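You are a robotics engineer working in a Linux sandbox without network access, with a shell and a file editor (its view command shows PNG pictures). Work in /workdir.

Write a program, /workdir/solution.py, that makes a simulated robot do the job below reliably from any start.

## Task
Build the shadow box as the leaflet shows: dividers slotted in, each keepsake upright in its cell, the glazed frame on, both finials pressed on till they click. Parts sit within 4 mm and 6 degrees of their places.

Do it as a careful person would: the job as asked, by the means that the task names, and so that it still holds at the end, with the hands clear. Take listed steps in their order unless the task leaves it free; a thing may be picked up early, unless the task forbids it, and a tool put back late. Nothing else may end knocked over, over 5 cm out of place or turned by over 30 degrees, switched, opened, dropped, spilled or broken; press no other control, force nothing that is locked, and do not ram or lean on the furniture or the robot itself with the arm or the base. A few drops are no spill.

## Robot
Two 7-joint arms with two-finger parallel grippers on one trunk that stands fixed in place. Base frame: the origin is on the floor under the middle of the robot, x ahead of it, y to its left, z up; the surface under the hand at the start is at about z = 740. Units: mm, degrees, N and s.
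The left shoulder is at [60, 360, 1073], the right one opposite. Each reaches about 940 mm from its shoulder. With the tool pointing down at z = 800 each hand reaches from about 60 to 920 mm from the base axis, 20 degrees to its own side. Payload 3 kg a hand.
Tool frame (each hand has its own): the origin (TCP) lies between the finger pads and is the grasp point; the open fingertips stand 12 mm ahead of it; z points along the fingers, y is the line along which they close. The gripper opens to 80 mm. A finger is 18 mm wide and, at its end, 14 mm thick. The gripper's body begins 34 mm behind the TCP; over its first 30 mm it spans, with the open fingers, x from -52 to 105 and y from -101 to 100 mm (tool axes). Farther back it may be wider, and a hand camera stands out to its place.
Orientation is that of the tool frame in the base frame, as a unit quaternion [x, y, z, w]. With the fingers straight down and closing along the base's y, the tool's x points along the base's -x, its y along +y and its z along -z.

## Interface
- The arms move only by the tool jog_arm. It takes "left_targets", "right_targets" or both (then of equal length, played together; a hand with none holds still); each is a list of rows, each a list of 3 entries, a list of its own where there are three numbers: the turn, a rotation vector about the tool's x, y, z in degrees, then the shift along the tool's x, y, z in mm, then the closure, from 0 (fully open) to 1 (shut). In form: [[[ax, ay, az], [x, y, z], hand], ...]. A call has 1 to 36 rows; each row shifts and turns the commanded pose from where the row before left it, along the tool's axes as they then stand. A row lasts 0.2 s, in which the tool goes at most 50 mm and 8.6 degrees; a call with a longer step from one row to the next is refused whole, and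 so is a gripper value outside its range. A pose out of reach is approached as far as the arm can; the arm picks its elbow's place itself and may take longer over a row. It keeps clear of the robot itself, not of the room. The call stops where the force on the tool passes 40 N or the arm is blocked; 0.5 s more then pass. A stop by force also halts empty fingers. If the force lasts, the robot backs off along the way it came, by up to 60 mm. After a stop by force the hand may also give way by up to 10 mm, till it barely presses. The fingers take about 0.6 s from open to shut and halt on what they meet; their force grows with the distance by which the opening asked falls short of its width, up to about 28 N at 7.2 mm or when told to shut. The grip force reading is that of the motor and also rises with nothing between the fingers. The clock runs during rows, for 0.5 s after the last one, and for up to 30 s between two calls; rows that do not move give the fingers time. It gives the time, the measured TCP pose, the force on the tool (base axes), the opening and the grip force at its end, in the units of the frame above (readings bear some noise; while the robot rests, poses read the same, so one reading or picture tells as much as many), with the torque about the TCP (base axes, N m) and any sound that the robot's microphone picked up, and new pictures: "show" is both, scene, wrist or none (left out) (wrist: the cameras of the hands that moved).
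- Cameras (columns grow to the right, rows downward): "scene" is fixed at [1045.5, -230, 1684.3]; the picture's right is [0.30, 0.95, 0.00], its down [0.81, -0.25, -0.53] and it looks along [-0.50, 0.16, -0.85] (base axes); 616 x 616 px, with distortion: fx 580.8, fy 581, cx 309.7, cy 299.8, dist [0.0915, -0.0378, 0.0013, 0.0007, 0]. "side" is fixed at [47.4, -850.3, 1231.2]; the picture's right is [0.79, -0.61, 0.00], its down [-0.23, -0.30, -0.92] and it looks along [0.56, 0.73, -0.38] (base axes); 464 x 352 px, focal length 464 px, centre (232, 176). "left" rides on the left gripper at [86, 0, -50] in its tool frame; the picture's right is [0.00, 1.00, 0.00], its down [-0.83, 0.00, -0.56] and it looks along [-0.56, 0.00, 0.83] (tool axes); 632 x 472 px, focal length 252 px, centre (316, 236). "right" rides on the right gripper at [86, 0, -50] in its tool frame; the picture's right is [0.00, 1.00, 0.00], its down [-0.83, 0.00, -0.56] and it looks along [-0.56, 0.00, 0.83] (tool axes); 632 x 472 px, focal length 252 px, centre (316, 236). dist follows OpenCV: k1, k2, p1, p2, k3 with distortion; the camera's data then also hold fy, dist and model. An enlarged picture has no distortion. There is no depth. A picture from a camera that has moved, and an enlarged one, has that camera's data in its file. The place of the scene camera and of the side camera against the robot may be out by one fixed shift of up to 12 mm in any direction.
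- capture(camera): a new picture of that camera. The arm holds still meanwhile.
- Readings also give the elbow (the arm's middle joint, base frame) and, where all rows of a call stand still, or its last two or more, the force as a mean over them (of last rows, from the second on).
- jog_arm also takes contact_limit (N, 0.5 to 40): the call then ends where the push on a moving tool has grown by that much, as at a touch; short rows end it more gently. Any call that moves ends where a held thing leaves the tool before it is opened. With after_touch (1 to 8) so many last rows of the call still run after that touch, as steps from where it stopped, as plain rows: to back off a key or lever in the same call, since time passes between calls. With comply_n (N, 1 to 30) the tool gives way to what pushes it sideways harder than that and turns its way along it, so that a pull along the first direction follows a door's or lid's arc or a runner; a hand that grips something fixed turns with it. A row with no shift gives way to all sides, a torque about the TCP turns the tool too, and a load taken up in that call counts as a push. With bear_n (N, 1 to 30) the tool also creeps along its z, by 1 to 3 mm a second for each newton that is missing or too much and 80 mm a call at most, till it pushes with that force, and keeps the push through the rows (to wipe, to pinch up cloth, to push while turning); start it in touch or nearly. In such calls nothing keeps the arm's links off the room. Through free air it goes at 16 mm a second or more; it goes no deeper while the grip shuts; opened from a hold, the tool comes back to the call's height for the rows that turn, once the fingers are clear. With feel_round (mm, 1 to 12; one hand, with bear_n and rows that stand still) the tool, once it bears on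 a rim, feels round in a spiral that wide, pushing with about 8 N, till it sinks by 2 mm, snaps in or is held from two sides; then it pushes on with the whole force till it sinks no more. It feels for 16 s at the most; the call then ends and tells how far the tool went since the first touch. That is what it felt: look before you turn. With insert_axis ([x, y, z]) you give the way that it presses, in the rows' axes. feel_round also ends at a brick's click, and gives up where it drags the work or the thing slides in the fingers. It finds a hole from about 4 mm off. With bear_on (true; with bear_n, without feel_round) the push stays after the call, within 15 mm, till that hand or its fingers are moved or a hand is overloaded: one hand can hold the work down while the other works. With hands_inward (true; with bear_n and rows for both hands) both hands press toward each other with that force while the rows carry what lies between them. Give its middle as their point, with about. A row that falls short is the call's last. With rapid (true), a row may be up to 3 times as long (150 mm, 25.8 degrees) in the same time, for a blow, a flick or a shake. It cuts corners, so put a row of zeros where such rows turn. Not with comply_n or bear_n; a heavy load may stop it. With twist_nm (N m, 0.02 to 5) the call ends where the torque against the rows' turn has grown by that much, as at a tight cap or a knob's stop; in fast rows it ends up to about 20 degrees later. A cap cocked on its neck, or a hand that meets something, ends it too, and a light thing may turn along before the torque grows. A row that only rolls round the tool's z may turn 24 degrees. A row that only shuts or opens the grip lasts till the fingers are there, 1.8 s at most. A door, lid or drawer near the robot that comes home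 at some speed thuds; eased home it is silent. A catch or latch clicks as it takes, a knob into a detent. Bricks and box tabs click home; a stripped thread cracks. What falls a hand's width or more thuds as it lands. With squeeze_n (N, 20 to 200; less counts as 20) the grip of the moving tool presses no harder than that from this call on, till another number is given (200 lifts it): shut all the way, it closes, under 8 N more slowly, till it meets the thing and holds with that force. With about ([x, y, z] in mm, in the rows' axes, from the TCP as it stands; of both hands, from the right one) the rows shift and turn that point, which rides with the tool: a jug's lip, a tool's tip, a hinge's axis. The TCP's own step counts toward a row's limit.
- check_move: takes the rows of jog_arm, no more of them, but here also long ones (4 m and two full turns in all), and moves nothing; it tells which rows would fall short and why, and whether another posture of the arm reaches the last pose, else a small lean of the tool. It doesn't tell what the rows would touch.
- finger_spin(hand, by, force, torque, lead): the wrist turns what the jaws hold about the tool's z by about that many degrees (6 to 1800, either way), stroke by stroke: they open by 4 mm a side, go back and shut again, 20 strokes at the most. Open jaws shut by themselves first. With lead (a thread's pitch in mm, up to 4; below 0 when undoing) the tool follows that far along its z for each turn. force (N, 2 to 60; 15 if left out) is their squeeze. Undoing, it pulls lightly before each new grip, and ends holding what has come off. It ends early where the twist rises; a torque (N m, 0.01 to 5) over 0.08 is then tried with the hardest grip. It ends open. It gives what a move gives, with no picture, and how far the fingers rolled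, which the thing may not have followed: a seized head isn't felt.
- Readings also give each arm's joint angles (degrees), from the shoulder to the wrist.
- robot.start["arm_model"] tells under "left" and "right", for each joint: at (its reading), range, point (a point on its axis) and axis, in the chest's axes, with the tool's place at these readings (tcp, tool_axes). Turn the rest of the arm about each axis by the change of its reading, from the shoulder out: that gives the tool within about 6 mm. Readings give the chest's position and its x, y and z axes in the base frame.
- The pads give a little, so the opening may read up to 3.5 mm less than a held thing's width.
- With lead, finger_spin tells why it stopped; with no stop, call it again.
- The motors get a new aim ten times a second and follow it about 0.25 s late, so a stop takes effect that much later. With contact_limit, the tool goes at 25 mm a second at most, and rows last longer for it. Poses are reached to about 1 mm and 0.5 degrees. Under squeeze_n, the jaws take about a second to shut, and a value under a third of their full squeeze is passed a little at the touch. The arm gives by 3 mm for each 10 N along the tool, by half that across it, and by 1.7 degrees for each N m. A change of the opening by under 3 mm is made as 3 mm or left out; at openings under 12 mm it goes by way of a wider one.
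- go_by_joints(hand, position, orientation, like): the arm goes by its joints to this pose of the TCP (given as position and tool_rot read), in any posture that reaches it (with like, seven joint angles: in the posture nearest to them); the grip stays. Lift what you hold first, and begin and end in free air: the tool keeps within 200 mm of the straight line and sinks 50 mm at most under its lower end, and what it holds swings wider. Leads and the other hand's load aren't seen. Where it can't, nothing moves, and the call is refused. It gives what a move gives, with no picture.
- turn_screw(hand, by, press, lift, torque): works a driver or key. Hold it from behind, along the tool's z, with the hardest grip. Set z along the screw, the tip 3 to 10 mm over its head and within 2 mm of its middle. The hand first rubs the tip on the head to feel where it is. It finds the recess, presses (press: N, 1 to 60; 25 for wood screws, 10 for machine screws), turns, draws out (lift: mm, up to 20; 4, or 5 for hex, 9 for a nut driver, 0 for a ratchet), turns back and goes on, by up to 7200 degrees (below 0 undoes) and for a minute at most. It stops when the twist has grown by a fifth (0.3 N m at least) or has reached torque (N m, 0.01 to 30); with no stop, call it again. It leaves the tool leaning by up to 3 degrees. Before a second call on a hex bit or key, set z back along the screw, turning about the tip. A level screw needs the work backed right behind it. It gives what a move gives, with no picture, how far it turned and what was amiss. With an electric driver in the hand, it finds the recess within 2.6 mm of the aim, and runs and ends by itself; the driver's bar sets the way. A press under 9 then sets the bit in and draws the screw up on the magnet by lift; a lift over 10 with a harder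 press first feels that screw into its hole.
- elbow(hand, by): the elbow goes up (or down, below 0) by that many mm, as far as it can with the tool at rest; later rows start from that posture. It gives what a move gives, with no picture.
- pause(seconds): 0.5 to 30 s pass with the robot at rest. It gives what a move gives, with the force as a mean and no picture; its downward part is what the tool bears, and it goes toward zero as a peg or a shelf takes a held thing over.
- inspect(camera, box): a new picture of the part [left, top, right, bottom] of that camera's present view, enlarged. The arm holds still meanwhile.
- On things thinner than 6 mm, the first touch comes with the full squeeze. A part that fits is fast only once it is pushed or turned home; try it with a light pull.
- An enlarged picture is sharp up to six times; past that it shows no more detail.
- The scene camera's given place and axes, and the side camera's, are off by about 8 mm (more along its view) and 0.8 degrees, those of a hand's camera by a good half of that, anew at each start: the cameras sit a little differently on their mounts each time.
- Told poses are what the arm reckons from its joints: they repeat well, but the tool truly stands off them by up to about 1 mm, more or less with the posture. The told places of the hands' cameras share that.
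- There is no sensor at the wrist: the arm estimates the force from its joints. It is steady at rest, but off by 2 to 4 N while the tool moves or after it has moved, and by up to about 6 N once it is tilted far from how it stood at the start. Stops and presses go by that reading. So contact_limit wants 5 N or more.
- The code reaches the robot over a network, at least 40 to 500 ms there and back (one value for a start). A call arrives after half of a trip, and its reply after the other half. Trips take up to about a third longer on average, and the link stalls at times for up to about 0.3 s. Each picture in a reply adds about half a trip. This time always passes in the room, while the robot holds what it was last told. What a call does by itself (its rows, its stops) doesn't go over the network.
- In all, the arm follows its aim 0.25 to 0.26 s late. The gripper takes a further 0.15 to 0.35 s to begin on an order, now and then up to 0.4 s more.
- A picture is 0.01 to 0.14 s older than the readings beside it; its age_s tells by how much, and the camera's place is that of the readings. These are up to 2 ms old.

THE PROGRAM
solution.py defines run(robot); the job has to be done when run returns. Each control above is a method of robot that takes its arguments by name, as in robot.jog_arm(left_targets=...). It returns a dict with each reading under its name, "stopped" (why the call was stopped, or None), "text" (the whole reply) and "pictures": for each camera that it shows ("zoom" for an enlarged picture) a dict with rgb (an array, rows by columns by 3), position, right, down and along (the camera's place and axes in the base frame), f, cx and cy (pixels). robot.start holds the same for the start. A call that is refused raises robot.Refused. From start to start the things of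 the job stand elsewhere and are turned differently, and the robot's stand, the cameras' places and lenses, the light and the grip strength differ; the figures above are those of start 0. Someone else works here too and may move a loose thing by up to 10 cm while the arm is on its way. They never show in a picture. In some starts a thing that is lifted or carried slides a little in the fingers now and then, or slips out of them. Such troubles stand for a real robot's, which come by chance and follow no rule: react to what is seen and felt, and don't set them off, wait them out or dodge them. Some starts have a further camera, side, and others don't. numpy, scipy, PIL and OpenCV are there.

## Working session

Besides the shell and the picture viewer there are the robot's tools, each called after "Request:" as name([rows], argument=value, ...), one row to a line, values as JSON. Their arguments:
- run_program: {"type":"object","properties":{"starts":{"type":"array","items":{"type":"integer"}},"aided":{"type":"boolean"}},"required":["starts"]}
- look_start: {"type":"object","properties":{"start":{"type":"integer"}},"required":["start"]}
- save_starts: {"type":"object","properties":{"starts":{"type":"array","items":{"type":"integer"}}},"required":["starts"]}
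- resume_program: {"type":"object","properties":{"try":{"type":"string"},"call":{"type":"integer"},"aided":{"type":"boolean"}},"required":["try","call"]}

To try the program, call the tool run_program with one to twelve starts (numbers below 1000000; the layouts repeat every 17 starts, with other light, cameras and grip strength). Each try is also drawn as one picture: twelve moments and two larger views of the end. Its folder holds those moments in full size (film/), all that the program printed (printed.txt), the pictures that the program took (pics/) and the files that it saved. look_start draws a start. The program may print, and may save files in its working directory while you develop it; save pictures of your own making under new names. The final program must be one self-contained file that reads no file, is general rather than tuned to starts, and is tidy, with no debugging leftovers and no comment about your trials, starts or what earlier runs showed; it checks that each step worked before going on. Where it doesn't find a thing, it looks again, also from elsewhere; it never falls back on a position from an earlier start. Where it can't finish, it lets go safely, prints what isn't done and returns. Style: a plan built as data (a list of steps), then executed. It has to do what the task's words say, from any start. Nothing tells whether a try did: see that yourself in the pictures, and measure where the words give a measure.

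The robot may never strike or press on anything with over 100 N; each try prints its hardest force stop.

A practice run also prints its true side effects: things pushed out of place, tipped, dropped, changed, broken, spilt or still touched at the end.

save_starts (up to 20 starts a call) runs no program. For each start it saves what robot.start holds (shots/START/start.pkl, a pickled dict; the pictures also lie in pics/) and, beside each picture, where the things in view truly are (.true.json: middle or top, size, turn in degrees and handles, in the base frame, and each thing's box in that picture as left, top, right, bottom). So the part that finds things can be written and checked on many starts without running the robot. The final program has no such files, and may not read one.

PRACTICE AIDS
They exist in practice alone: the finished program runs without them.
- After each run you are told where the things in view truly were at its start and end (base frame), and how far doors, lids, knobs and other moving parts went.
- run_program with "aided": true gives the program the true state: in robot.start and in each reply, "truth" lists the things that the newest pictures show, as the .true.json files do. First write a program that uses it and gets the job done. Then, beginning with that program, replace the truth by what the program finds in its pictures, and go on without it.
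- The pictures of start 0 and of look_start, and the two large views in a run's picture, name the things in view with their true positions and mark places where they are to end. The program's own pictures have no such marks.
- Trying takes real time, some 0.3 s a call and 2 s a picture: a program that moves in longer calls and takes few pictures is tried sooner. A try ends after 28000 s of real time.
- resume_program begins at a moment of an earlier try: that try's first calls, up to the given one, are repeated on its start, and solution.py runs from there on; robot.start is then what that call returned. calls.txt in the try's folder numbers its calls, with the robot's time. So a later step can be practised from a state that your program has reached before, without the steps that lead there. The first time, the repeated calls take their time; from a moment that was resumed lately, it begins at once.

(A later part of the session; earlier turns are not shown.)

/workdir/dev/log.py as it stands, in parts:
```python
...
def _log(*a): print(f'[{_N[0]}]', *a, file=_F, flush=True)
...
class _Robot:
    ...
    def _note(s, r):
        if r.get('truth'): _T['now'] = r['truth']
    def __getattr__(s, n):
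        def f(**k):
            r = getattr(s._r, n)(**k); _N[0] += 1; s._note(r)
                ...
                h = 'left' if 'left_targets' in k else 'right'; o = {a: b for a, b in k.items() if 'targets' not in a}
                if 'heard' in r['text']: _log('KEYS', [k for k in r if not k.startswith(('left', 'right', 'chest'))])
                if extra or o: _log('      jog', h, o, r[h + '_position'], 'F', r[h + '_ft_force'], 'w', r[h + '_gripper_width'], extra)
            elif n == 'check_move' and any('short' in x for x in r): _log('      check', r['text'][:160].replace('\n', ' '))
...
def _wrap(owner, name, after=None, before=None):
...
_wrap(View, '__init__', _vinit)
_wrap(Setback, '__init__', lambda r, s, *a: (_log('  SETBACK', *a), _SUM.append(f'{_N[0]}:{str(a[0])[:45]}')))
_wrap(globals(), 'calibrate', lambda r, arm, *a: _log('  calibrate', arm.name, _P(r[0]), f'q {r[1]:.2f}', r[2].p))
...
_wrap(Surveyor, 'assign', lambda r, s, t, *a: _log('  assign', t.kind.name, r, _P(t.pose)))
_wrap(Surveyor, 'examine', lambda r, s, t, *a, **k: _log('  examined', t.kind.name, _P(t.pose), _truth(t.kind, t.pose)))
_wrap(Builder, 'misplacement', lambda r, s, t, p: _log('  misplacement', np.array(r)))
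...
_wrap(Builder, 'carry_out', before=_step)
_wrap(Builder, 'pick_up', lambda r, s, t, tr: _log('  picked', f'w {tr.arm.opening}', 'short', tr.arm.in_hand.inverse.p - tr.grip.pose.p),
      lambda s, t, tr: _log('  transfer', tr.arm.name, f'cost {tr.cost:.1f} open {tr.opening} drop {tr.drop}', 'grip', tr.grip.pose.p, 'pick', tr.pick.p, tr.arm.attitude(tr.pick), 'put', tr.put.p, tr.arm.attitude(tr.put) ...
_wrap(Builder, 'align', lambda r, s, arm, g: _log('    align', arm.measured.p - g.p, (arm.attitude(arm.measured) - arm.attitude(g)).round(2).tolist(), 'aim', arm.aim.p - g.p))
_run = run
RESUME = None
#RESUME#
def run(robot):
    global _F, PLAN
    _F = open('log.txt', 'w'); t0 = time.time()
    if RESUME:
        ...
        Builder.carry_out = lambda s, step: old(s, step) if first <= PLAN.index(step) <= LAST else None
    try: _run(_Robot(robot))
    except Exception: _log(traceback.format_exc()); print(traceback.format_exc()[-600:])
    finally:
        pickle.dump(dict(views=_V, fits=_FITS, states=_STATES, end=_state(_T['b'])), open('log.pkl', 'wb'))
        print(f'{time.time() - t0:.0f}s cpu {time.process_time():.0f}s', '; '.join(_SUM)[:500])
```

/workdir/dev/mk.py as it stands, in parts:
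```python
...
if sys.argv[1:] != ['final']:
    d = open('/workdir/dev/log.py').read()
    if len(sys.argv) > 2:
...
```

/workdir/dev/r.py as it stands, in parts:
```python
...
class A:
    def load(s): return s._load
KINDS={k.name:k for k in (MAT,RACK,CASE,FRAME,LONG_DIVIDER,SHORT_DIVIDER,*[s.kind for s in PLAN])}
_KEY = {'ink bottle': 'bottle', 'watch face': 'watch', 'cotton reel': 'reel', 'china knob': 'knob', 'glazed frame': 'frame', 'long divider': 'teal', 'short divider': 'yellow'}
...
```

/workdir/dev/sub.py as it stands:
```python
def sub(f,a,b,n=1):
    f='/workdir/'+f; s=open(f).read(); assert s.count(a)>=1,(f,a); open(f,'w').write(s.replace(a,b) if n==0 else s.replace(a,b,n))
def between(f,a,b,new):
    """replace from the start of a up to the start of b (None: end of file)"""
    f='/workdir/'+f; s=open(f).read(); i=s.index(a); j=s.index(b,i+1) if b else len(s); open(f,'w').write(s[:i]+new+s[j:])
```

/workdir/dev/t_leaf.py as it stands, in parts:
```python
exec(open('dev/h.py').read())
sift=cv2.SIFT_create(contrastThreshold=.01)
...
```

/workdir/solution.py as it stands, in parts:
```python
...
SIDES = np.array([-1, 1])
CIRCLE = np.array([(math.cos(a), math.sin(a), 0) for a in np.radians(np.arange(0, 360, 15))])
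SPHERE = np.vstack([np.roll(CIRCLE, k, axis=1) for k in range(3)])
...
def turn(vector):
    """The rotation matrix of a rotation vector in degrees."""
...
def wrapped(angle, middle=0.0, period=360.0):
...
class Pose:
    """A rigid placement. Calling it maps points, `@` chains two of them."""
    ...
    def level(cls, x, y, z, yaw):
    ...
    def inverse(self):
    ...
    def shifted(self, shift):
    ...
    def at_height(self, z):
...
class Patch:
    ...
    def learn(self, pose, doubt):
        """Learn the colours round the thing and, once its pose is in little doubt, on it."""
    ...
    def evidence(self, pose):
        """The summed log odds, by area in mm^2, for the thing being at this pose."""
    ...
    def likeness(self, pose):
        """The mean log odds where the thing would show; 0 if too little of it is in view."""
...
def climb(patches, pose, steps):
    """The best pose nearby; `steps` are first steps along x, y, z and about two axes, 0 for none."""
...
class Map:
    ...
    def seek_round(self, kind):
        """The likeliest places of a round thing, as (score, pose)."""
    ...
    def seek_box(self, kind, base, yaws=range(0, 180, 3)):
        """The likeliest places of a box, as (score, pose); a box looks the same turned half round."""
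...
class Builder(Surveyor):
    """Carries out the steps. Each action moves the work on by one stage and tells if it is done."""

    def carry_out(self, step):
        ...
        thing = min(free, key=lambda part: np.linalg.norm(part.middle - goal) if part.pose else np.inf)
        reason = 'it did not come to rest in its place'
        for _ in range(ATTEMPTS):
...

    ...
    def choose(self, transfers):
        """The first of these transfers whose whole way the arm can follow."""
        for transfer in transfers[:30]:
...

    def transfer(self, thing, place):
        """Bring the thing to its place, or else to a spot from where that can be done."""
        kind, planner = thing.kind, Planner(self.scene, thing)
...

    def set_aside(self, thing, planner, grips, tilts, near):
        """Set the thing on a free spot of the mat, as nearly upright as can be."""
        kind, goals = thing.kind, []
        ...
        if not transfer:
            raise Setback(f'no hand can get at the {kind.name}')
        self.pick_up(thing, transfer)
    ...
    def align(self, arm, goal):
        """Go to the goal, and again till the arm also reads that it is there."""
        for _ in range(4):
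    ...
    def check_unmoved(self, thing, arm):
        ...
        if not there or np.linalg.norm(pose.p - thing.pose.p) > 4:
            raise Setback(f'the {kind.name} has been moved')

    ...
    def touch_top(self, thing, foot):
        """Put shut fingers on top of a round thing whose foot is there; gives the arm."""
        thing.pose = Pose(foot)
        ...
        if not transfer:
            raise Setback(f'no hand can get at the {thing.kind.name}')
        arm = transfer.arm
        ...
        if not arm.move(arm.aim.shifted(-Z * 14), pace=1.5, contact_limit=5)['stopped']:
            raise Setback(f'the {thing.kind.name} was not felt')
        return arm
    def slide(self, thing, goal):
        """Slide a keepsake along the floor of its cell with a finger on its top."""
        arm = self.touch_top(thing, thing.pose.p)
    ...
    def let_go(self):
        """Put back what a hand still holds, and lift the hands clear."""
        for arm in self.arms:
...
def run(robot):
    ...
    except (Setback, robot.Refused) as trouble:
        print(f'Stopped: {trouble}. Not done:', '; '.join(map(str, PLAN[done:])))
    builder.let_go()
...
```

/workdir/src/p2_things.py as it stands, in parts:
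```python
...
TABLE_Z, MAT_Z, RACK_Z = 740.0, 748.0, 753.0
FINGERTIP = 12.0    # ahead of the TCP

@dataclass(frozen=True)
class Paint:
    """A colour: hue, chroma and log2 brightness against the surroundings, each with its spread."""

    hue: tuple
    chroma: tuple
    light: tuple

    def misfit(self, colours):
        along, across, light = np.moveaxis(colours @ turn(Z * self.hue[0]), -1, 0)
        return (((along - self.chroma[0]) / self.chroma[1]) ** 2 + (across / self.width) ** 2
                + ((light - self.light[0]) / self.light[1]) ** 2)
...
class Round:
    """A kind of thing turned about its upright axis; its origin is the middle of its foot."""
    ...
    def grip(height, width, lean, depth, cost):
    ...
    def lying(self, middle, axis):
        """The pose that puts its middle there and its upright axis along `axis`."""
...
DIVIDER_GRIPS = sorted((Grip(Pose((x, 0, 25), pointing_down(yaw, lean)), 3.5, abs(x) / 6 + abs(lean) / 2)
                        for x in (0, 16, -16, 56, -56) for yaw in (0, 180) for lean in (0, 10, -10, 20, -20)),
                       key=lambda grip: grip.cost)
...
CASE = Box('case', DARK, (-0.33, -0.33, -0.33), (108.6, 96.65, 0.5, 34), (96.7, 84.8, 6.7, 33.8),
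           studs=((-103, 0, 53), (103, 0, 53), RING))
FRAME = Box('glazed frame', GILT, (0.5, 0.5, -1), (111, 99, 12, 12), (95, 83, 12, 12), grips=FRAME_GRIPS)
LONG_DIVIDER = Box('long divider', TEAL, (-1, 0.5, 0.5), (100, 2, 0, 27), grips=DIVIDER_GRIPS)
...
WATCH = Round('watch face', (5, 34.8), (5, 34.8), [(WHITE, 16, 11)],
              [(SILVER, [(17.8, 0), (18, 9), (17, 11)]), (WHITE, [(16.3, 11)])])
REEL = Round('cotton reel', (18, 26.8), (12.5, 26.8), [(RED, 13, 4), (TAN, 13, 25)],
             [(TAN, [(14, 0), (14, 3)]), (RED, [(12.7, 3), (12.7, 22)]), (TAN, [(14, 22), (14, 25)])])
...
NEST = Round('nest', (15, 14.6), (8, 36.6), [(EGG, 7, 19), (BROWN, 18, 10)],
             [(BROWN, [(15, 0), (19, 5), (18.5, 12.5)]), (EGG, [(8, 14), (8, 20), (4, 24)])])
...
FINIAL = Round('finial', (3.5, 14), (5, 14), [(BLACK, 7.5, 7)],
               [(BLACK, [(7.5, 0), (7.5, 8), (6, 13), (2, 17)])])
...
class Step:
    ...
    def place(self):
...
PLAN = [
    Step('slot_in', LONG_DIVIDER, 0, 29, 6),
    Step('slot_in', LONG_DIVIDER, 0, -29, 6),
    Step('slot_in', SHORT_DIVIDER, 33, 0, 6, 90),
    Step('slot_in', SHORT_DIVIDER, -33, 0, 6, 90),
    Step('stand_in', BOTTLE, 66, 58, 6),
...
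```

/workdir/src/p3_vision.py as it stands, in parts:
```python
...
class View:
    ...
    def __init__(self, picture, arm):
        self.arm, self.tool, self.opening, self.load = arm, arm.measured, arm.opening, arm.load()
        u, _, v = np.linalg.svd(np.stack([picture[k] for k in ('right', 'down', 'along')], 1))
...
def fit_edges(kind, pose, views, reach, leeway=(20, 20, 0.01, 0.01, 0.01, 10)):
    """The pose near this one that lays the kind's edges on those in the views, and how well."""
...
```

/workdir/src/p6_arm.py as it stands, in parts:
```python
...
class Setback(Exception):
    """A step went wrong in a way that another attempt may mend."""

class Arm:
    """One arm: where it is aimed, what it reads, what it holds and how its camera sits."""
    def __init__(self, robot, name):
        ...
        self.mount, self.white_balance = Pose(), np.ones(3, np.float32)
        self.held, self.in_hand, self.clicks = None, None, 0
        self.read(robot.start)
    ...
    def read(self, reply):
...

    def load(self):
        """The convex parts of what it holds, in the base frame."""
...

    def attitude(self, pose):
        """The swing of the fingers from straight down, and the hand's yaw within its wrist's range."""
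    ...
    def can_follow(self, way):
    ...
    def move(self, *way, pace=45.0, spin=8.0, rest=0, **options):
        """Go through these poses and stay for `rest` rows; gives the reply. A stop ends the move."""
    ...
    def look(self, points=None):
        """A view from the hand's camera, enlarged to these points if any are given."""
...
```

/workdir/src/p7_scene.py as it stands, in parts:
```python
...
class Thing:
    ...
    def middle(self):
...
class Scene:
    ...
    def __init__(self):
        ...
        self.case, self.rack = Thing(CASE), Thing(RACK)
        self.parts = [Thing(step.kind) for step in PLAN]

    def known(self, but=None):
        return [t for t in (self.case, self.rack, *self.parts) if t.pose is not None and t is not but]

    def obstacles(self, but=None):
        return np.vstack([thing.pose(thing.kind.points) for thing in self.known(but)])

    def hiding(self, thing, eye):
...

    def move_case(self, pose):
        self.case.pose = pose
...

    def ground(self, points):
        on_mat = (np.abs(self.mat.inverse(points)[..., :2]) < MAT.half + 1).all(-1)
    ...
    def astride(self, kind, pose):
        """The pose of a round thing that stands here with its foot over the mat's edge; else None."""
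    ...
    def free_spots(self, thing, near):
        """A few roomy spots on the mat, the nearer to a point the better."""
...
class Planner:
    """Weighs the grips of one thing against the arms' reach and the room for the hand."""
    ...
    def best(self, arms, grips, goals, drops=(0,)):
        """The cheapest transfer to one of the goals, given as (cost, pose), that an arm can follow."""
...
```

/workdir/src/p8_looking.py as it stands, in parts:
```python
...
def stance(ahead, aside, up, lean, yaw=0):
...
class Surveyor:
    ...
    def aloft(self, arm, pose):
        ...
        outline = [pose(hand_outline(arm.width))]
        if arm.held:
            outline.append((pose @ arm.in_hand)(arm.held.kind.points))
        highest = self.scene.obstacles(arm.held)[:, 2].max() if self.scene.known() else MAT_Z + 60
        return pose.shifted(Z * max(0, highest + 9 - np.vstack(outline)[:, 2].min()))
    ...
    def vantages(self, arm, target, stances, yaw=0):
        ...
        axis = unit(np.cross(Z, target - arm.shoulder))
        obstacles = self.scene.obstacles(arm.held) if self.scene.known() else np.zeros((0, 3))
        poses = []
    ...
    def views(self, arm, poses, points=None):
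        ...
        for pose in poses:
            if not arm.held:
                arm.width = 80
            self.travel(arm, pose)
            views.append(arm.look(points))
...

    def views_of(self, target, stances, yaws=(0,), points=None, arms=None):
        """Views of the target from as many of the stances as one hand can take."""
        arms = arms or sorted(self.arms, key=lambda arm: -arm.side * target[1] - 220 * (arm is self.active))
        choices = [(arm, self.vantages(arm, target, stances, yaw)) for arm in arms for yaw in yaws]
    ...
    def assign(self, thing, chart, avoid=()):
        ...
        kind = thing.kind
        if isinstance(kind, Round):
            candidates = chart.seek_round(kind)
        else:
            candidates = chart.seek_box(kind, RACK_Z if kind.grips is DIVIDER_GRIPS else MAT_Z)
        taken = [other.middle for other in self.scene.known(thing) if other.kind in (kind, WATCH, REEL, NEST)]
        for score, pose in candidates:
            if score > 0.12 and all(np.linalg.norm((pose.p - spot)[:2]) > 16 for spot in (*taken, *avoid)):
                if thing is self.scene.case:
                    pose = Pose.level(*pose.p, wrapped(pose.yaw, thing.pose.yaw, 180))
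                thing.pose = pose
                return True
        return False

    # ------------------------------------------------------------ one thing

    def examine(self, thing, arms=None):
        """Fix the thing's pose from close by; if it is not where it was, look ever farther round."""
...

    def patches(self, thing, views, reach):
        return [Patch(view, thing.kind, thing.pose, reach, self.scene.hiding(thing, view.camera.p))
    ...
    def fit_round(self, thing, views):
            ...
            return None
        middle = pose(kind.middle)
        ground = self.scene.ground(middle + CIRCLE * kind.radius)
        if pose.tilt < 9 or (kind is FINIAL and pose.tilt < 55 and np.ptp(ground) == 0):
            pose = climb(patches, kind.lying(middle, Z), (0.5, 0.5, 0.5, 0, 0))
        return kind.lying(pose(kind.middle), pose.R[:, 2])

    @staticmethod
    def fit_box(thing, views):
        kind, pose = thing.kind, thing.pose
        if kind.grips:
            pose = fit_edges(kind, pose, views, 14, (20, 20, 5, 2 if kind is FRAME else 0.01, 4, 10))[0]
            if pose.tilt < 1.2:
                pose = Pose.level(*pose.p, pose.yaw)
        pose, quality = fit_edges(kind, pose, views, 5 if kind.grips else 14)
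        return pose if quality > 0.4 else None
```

```bash
cd /workdir && cat > /tmp/e.py <<'E'
exec(open('dev/sub.py').read())
sub('src/p2_things.py',"(111, 99, 12, 12), (95, 83, 12, 12)","(110.7, 98.7, 11.6, 11.6), (95, 83, 11.6, 11.6)")
sub('src/p7_scene.py','''        self.parts = [Thing(step.kind) for step in PLAN]
''','''        self.parts = [Thing(step.kind) for step in PLAN]
        self.frame = next(part for part in self.parts if part.kind is FRAME)

    @property
    def landmark(self):
        """What tells where the case is: the frame, once that is on."""
        return self.frame if self.frame.place else self.case
''')
between('src/p7_scene.py','    def move_case','    def ground','''    def update(self, thing, pose):
        """Note a thing's pose; the landmark takes the case and all that is built into it along."""
        thing.pose = pose
        if thing is self.landmark:
            self.case.pose = pose @ (thing.place or Pose()).inverse
            for part in self.parts:
                if part.place:
                    part.pose = self.case.pose @ part.place

''')
between('src/p8_looking.py','''        if isinstance(kind, Round):
            candidates''','    # ------------------------------------------------------------ one thing','''        if isinstance(kind, Round):
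            candidates = chart.seek_round(kind)
        else:
            base = thing.pose.p[2] if thing.place else RACK_Z if kind.grips is DIVIDER_GRIPS else MAT_Z
            candidates = chart.seek_box(kind, base)
        taken = [other.middle for other in self.scene.known(thing) if other.kind in (kind, WATCH, REEL, NEST)]
        for score, pose in candidates:
            if score > 0.12 and all(np.linalg.norm((pose.p - spot)[:2]) > 16 for spot in (*taken, *avoid)):
                if thing is self.scene.landmark:
                    pose = Pose.level(*pose.p, wrapped(pose.yaw, thing.pose.yaw, 180))
                thing.pose = pose
                return True
        return False

''')
between('src/p8_looking.py','    def examine','    def patches','''    def examine(self, thing):
        """Fix the thing's pose from close by; if it is not where it was, look ever farther round."""
        scene, empty = self.scene, []
        for attempt in range(6):
            if thing.pose is not None:
                if self.look_closely(thing, 40 * (attempt % 3)):
                    return
                empty.append(thing.middle)
            if attempt < 2 and empty:
                views = self.views_of(empty[0], [stance(70, aside, 200, -15) for aside in (-70, 70)])
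            else:
                views = self.sweep(20 * (attempt - 3))
            masked = [other for other in scene.known(thing)
                      if thing is not scene.landmark and (attempt % 2 == 0 or other is not scene.case)]
            if views:
                self.assign(thing, self.chart(views, masked), empty[1:])
        raise Setback(f'the {thing.kind.name} was not found')

    def look_closely(self, thing, yaw):
        kind = thing.kind
        if isinstance(kind, Round):
            views = self.views_of(thing.middle, ROUND_STANCES, (yaw, -yaw), thing.middle + SPHERE * 38)
        else:
            slim = kind.grips is DIVIDER_GRIPS
            yaws = sorted((wrapped(thing.pose.yaw + flip) for flip in (0, 180)), key=abs) if slim else (yaw, -yaw)
            views = self.views_of(thing.middle, DIVIDER_STANCES if slim else FRAME_STANCES, yaws,
                                  thing.pose(kind.hull + 20 * np.sign(kind.hull - kind.middle)))
        if len(views) < 2:
            return False
        pose = self.fit_round(thing, views) if isinstance(kind, Round) else self.fit_box(thing, views)
        if pose is None:
            return False
        thing.seen_by = views[0].arm
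        self.scene.update(thing, pose)
        return True

''')
between('src/p8_looking.py','''        middle = pose(kind.middle)
        ground = self.scene.ground''',None,'''        middle = pose(kind.middle)
        ground = self.scene.ground(middle + CIRCLE * kind.radius)
        if pose.tilt < 45 and (tipped := self.scene.astride(kind, pose)):
            tipped = climb(patches, tipped, (1, 1, 0, 0, 0))
            tipped = climb(patches, self.scene.astride(kind, tipped) or tipped, (0.5, 0.5, 0, 0, 0))
            if sum(patch.evidence(tipped) - 0.92 * patch.evidence(pose) for patch in patches) > 0:
                return tipped
        if pose.tilt < 9 or (kind is FINIAL and pose.tilt < 55 and np.ptp(ground) == 0):
            pose = climb(patches, kind.lying(middle, Z), (0.5, 0.5, 0.5, 0, 0))
        return kind.lying(pose(kind.middle), pose.R[:, 2])

    def fit_box(self, thing, views):
        kind, pose = thing.kind, thing.pose
        loose = thing is not self.scene.landmark
        if loose:
            pose = fit_edges(kind, pose, views, 14, (20, 20, 5, 2 if kind is FRAME else 0.01, 4, 10))[0]
            if pose.tilt < 1.2:
                pose = Pose.level(*pose.p, pose.yaw)
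        pose, quality = fit_edges(kind, pose, views, 5 if loose else 14)
        return pose if quality > 0.4 else None
''')
sub('src/p8_looking.py','''    def views_of(self, target, stances, yaws=(0,), points=None, arms=None):
        """Views of the target from as many of the stances as one hand can take."""
        arms = arms or sorted(''','''    def views_of(self, target, stances, yaws=(0,), points=None):
        """Views of the target from as many of the stances as one hand can take."""
        arms = sorted(''')
sub('src/p8_looking.py','''            if not arm.held:
                arm.width = 80
''','''            arm.width = 80
''')
sub('src/p8_looking.py',"self.scene.obstacles(arm.held) if self.scene.known() else np.zeros((0, 3))","self.scene.obstacles()")
sub('src/p8_looking.py',"highest = self.scene.obstacles(arm.held)[:, 2].max() if self.scene.known() else MAT_Z + 60","highest = self.scene.obstacles(arm.held)[:, 2].max(initial=MAT_Z + 53)")
sub('src/p7_scene.py',"return np.vstack([thing.pose(thing.kind.points) for thing in self.known(but)])","return np.vstack([np.zeros((0, 3)), *(thing.pose(thing.kind.points) for thing in self.known(but))])")
E
python /tmp/e.py && cat > src/p9_build.py <<'E'


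# ---------------------------------------------------------------- building

ATTEMPTS = 9    # moves and checks that one step may take
TOUCH = 7       # N at which a hand that feels its way stops
FEELING_OFFSETS = [(1.3, 0), (-1.3, 0), (0, 1.3), (0, -1.3), (2.6, 0), (-2.6, 0)]


class Builder(Surveyor):
    """Carries out the steps. Each action moves the work on by one stage and tells if it is done."""

    def carry_out(self, step):
        scene = self.scene
        goal = (scene.case.pose @ step.place).p
        free = [part for part in scene.parts if part.kind is step.kind and not part.place]
        thing = min(free, key=lambda part: np.linalg.norm(part.middle - goal) if part.pose else np.inf)
        reason = 'it did not come to rest in its place'
        for attempt in range(ATTEMPTS):
            try:
                if attempt or step.action == 'lay_on':
                    self.follow_case()
                self.examine(thing)
                if getattr(self, step.action)(thing, step.place):
                    thing.pose, thing.place = scene.case.pose @ step.place, step.place
                    return
            except Setback as setback:
                reason = str(setback)
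                self.let_go()
        raise Setback(reason)

    def follow_case(self):
        """Fix the case's pose anew, unless a frame that is still to be checked lies over it."""
        case, frame = self.scene.case, self.scene.frame
        if frame.place or frame.pose is None or np.linalg.norm(frame.pose.p - case.pose.p) > 80:
            self.examine(self.scene.landmark)

    # ------------------------------------------------------------ the leaflet's actions

    def slot_in(self, divider, place):
        aside, above = self.misplacement(divider, place)
        if aside < 3 and above < 2.5:
            return True
        self.transfer(divider, place)
        return False

    def stand_in(self, keepsake, place):
        aside, above = self.misplacement(keepsake, place)
        standing = above < 3 and keepsake.pose.tilt < 12
        if standing and aside < 2.5:
            return True
        if standing and aside < 18:
            self.slide(keepsake, (self.scene.case.pose @ place).p)
        else:
            self.transfer(keepsake, place)
        return False

    def lay_on(self, frame, place):
        """Only with both pegs through its holes does the frame lie flat on the rim."""
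        aside, above = self.misplacement(frame, place)
        if aside > 10 or above > 2.5:
            self.transfer(frame, place)
            return False
        goal = self.scene.case.pose @ place
        frame.place = place
        self.scene.update(frame, Pose.level(*frame.pose.p[:2], goal.p[2], wrapped(frame.pose.yaw, goal.yaw, 180)))
        return True

    def press_on(self, finial, place):
        aside, above = self.misplacement(finial, place)
        if aside > 6 or above > 4:
            self.transfer(finial, place)
            return False
        if not finial.clicked:
            arm = self.touch_top(finial, (self.scene.case.pose @ place).p)
            clicks = arm.clicks
            for force in (20, 30):
                if arm.clicks == clicks:
                    arm.move(arm.aim, rest=10, bear_n=force)
            finial.clicked = arm.clicks > clicks
            self.back_off(arm)
        return finial.clicked

    def misplacement(self, thing, place):
        """By how much the thing is beside and above its place."""
        goal, kind = self.scene.case.pose @ place, thing.kind
        points = kind.hull if kind.solids else kind.middle[None]
        offsets = min(((thing.pose @ symmetry)(points) - goal(points) for symmetry in kind.turns),
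                      key=np.linalg.norm)
        return np.linalg.norm(offsets[:, :2], axis=1).max(), np.abs(offsets[:, 2]).max()

    # ------------------------------------------------------------ from one place to another

    def choose(self, transfers):
        """The first of these transfers whose whole way the arm can follow."""
        for transfer in transfers[:30]:
            arm = transfer.arm
            self.make_way_for(arm)
            if arm.can_follow(self.way(arm, transfer.pick) + self.way(arm, transfer.put, transfer.pick)):
                return transfer
        return None

    def transfer(self, thing, place):
        """Bring the thing to its place, or else to a spot from where that can be done."""
        kind, planner, case = thing.kind, Planner(self.scene, thing), self.scene.case
        goal = case.pose @ place
        if thing.pose.tilt > 45:
            return self.set_aside(thing, planner, kind.turning_grips, range(0, 111, 10), thing.middle)
        drops = np.arange(0, 28, 2) if isinstance(kind, Round) else (0,)
        transfer = self.choose(planner.best(self.arms, kind.grips, [(0, goal @ t) for t in kind.turns], drops))
        if not transfer:
            return self.set_aside(thing, planner, kind.grips, (0,), (goal.p[0] - 150, goal.p[1] / 2, MAT_Z))
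        arm = transfer.arm
        in_case = case.pose.inverse @ transfer.put @ transfer.grip.pose.inverse
        self.pick_up(thing, transfer)
        self.carry(arm, case.pose @ in_case)
        if kind is not FRAME:
            self.check_case(arm)
        clicks = arm.clicks
        self.set_down(arm, case.pose @ in_case, transfer.drop)
        thing.clicked = arm.clicks > clicks

    def set_aside(self, thing, planner, grips, tilts, near):
        """Set the thing on a free spot of the mat, as nearly upright as can be."""
        kind, goals = thing.kind, []
        for rank, spot in enumerate(self.scene.free_spots(thing, near)):
            for tilt in {side * tilt for tilt in tilts for side in SIDES}:
                for symmetry in kind.turns[::2]:
                    pose = symmetry @ Pose(R=turn(Y * tilt))
                    resting = spot - Z * pose(kind.points)[:, 2].min() - pose(kind.middle) * (1, 1, 0)
                    goals.append((2 * rank + abs(tilt), pose.shifted(resting)))
        transfer = self.choose(planner.best(self.arms, grips, goals))
        if not transfer:
            raise Setback(f'no hand can get at the {kind.name}')
        goal = transfer.put @ transfer.grip.pose.inverse
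        self.pick_up(thing, transfer)
        self.carry(transfer.arm, goal)
        self.set_down(transfer.arm, goal, 0)

    # ------------------------------------------------------------ taking

    def align(self, arm, goal):
        """Go to the goal, and again till the arm also reads that it is there."""
        for _ in range(4):
            error = arm.measured.inverse @ goal
            if np.linalg.norm(error(SPHERE * 50) - SPHERE * 50, axis=1).max() < 0.6:
                break
            if arm.aim is goal:
                arm.aim = arm.measured
            self.go(arm, goal, rest=3)
        arm.aim = goal

    @staticmethod
    def feel(arm, goal):
        """Go gently to the goal or till a touch; gives how far off the goal still is."""
        arm.move(goal, pace=3, contact_limit=TOUCH)
        return np.linalg.norm(arm.measured.p - goal.p)

    def back_off(self, arm):
        self.go(arm, arm.aim.shifted(Z * 35), pace=10, rest=2)
        arm.aim = arm.measured

    def pick_up(self, thing, transfer):
        arm, pick, name = transfer.arm, transfer.pick, thing.kind.name
        back = -pick.R[:, 2]
        over = ((thing.pose(thing.kind.points) - pick.p) @ back).max() + FINGERTIP + 8
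        arm.width = transfer.opening
        self.travel(arm, pick.shifted(back * over))
        self.align(arm, arm.aim)
        self.check_unmoved(thing, arm)
        if self.feel(arm, pick) > 3.5:
            raise Setback(f'the fingers met something on their way to the {name}')
        arm.grip(0)
        if abs(arm.opening - transfer.grip.width) > 3.5:
            arm.grip(transfer.opening)
            raise Setback(f'the fingers missed the {name}')
        short = pick.inverse(arm.measured.p) * (1, 0, 1)
        arm.load = Load(thing, (transfer.grip.pose @ Pose(short)).inverse, arm.measured, arm.opening)
        self.go(arm, arm.aim.shifted(Z * 20), pace=8)

    def check_unmoved(self, thing, arm):
        kind = thing.kind
        if isinstance(kind, Round):
            patch, = self.patches(thing, [arm.look(thing.middle + SPHERE * 34)], 6)
            pose = climb([patch], thing.pose, (2, 2, 0, 0, 0))
            patch.learn(pose, 1.5)
            there = patch.likeness(pose) > 0.8
        else:
            pose, quality = fit_edges(kind, thing.pose, [arm.look()], 5, (2, 2, 0.01, 0.01, 0.01, 1))
            there = quality > 0.2
        if not there or np.linalg.norm(pose.p - thing.pose.p) > 4:
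            raise Setback(f'the {kind.name} has been moved')

    # ------------------------------------------------------------ setting down

    def carry(self, arm, goal):
        """Bring the held thing high over this pose."""
        self.travel(arm, self.aloft(arm, goal @ arm.load.pose.inverse), pace=30, spin=6)
        self.check_hold(arm)

    @staticmethod
    def check_hold(arm):
        if not arm.holds():
            raise Setback(f'the {arm.load.thing.kind.name} slipped')

    def check_case(self, arm):
        """See the case as this hand sees it, for the arms differ a little in what they reckon."""
        landmark = self.scene.landmark
        pose, quality = fit_edges(landmark.kind, landmark.pose, [arm.look()], 5, (2, 2, 0.01, 0.01, 0.01, 0.7))
        if quality < 0.2 or np.linalg.norm(pose.p - landmark.pose.p) > 4:
            raise Setback('the case has been moved')
        self.scene.update(landmark, pose)

    def set_down(self, arm, goal, drop):
        """Lower the held thing to this pose and let go. If it is stopped on the way, feel for its seat."""
        thing, put = arm.load.thing, goal @ arm.load.pose.inverse
        kind = thing.kind
        slack = 12 if isinstance(kind, Round) and kind is not FINIAL else 5
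        self.go(arm, self.aloft(arm, put))
        self.align(arm, put.shifted(Z * {FRAME: 22, FINIAL: 11}.get(kind, 31 - drop)))
        seated = self.feel(arm, put.shifted(-Z)) < slack
        if not seated and kind is FINIAL:
            arm.move(arm.aim, rest=10, bear_n=16, feel_round=4, insert_axis=(-Z @ put.R).tolist())
            seated = arm.measured.p[2] < put.p[2] + slack - 1
        for offset in FEELING_OFFSETS:
            if not seated:
                beside = put.shifted(goal.R[:, :2] @ offset)
                self.go(arm, arm.aim.shifted(Z * 2.5))
                self.align(arm, beside.at_height(arm.aim.p[2]))
                seated = self.feel(arm, beside.shifted(-Z)) < slack
        self.check_hold(arm)
        if not seated:
            raise Setback(f'the {kind.name} would not go down')
        self.release(arm, arm.opening + Planner.RELEASE)
        thing.pose = thing.pose.shifted(-Z * drop)

    def release(self, arm, opening):
        load, arm.load = arm.load, None
        load.thing.pose = arm.measured @ load.pose
        arm.grip(opening)
        self.back_off(arm)

    def let_go(self):
        """Put back what a hand still holds, and lift the hands clear."""
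        for arm in self.arms:
            if arm.holds():
                origin = arm.load.origin
                arm.move(self.aloft(arm, arm.aim), self.aloft(arm, origin), pace=30)
                self.feel(arm, origin)
                self.release(arm, arm.opening + 8)
            elif arm.load:
                arm.load.thing.pose, arm.load = None, None
            arm.move(self.aloft(arm, arm.aim))

    # ------------------------------------------------------------ with shut fingers

    def touch_top(self, thing, foot):
        """Put shut fingers on top of a round thing whose foot is there; gives the arm."""
        thing.pose = Pose(foot)
        planner = Planner(self.scene, thing)
        grips = [Round.grip(thing.kind.height + 0.3 * abs(lean) + 1, 0, lean, 0, abs(lean)) for lean in (0, 12, -12)]
        transfer = self.choose(planner.best(self.arms, grips, [(0, thing.pose @ t) for t in thing.kind.turns]))
        if not transfer:
            raise Setback(f'no hand can get at the {thing.kind.name}')
        arm = transfer.arm
        arm.width = 0
        self.travel(arm, transfer.put.shifted(Z * 6))
        self.align(arm, arm.aim)
        if not arm.move(arm.aim.shifted(-Z * 14), pace=1.5, contact_limit=5)['stopped']:
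            raise Setback(f'the {thing.kind.name} was not felt')
        return arm

    def slide(self, thing, goal):
        """Slide a keepsake along the floor of its cell with a finger on its top."""
        arm = self.touch_top(thing, thing.pose.p)
        arm.move(arm.aim.shifted((goal - thing.pose.p) * (1, 1, 0) - Z * 0.5), pace=1, rest=2)
        thing.pose = Pose(goal)
        self.back_off(arm)


def run(robot):
    builder, done = Builder(robot), 0
    try:
        builder.get_bearings()
        for step in PLAN:
            builder.carry_out(step)
            done += 1
    except (Setback, robot.Refused) as trouble:
        print(f'Stopped: {trouble}. Not done:', '; '.join(map(str, PLAN[done:])))
    builder.let_go()
    for arm in builder.arms:
        builder.park(arm)
E
cat > /tmp/e.py <<'E'
exec(open('dev/sub.py').read())
sub('src/p6_arm.py','''class Arm:''','''@dataclass
class Load:
    """What a hand holds: the thing, its pose in the tool's axes, and the tool and opening when taken."""

    thing: object
    pose: Pose
    origin: Pose
    opening: float


class Arm:''')
sub('src/p6_arm.py',"self.held, self.in_hand, self.clicks = None, None, 0","self.load, self.clicks = None, 0")
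between('src/p6_arm.py','    def load(self)','    def attitude','''    def holds(self):
        return self.load is not None and self.opening > self.load.opening - 3

    def load_hulls(self):
        """The convex parts of what it holds, in the base frame."""
        if not self.load:
            return []
        kind = self.load.thing.kind
        return [(self.measured @ self.load.pose)(part) for part in kind.solids or [kind.points]]

''')
sub('src/p3_vision.py','arm.load()','arm.load_hulls()')
sub('src/p8_looking.py','''        if arm.held:
            outline.append((pose @ arm.in_hand)(arm.held.kind.points))
        highest = self.scene.obstacles(arm.held)''','''        held = arm.load and arm.load.thing
        if held:
            outline.append((pose @ arm.load.pose)(held.kind.points))
        highest = self.scene.obstacles(held)''')
sub('dev/h.py','def load(s)','def load_hulls(s)'); sub('dev/r.py','def load(s)','def load_hulls(s)')
sub('dev/log.py',"tr.arm.in_hand.inverse.p","tr.arm.load.pose.inverse.p")
sub('dev/log.py',"                if 'heard' in r['text']: _log('KEYS', [k for k in r if not k.startswith(('left', 'right', 'chest'))])\n","")
sub('dev/log.py',"""        if r.get('truth'): _T['now'] = r['truth']
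""","""        if r.get('truth'):
            _T['now'] = r['truth']
""")
sub('dev/log.py',"""    try: _run(_Robot(robot))
""","""    try:
        rb = _Robot(robot); _run(rb)
        if 'now' in _T: _final(rb)
""")
sub('dev/log.py',"_run = run\n","""def _final(rb):
    b = _T['b']; T = rb.capture(camera='scene')['truth']; c = [t for t in T if 'case' in t['name']]
    if not c: return _SUM.insert(0, 'NO CASE SEEN')
    c = c[0]; C = Pose.level(*c['centre'][:2], 748, wrapped(c['yaw'], b.scene.case.pose.yaw, 180)) @ Pose((0, -9.5, 0)); out = []
    for st in PLAN:
        g = (C @ st.place)(st.kind.middle); ts = [t for t in T if _KEY.get(st.kind.name, st.kind.name) in t['name']]
        if not ts: out.append(st.kind.name[:6] + '?'); continue
        t = min(ts, key=lambda t: np.linalg.norm(g - t['centre'])); e = t['centre'] - g
        _log('FINAL', st.kind.name, e, t['tilt'])
        if np.linalg.norm(e) > 2.5 or t['tilt'] > 3: out.append(f"{st.kind.name[:6]}{e}t{t['tilt']}")
    _SUM.insert(0, 'FINAL ' + ' '.join(out))
_run = run
""")
sub('dev/log.py',"_wrap(Surveyor, 'examine'","_wrap(Builder, 'slide', before=lambda s, t, g: (_log('  SLIDE', t.kind.name, g - t.pose.p), _SUM.append(f'{_N[0]}:slide')))\n_wrap(Builder, 'set_aside', before=lambda s, t, *a: (_log('  ASIDE', t.kind.name), _SUM.append(f'{_N[0]}:aside {t.kind.name}')))\n_wrap(Surveyor, 'examine'")
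sub('dev/log.py',"print(f'{time.time() - t0:.0f}s cpu {time.process_time():.0f}s', '; '.join(_SUM)[:500])","print(f'{time.time() - t0:.0f}s cpu {time.process_time():.0f}s n {_N[0]}', '; '.join(_SUM)[:400])")
sub('dev/log.py',"_SUM.append(f'{_N[0]}:{str(a[0])[:45]}')","_SUM.append(f'{_N[0]}:' + str(a[0]).replace('the ', '')[:40])")
sub('dev/log.py',"    _F = open('log.txt', 'w'); t0 = time.time()","    _F = open('log.txt', 'w'); t0 = time.time(); _T['now'] = None; _T.pop('now')")
E
python /tmp/e.py; python dev/mk.py; python -m pyflakes solution.py 2>/dev/null | head; grep -n "held\b\|in_hand\|move_case" solution.py
```

```text
164:    hold: tuple         # height of the fingertips, and the opening there, when held from above
165:    waist: tuple        # height and opening at the part by which it is held when it lies
979:        held = arm.load and arm.load.thing
980:        if held:
981:            outline.append((pose @ arm.load.pose)(held.kind.points))
982:        highest = self.scene.obstacles(held)[:, 2].max(initial=MAT_Z + 53)
1409:        """Bring the held thing high over this pose."""
1427:        """Lower the held thing to this pose and let go. If it is stopped on the way, feel for its seat."""
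```

```bash
cd /workdir && python - <<'E'
exec(open('dev/sub.py').read())
sub('src/p6_arm.py',"self.opening > self.load.opening - 3","self.opening > max(self.load.opening - 3, self.load.opening / 2)")
E
python dev/mk.py
```

```text
(no output)
```

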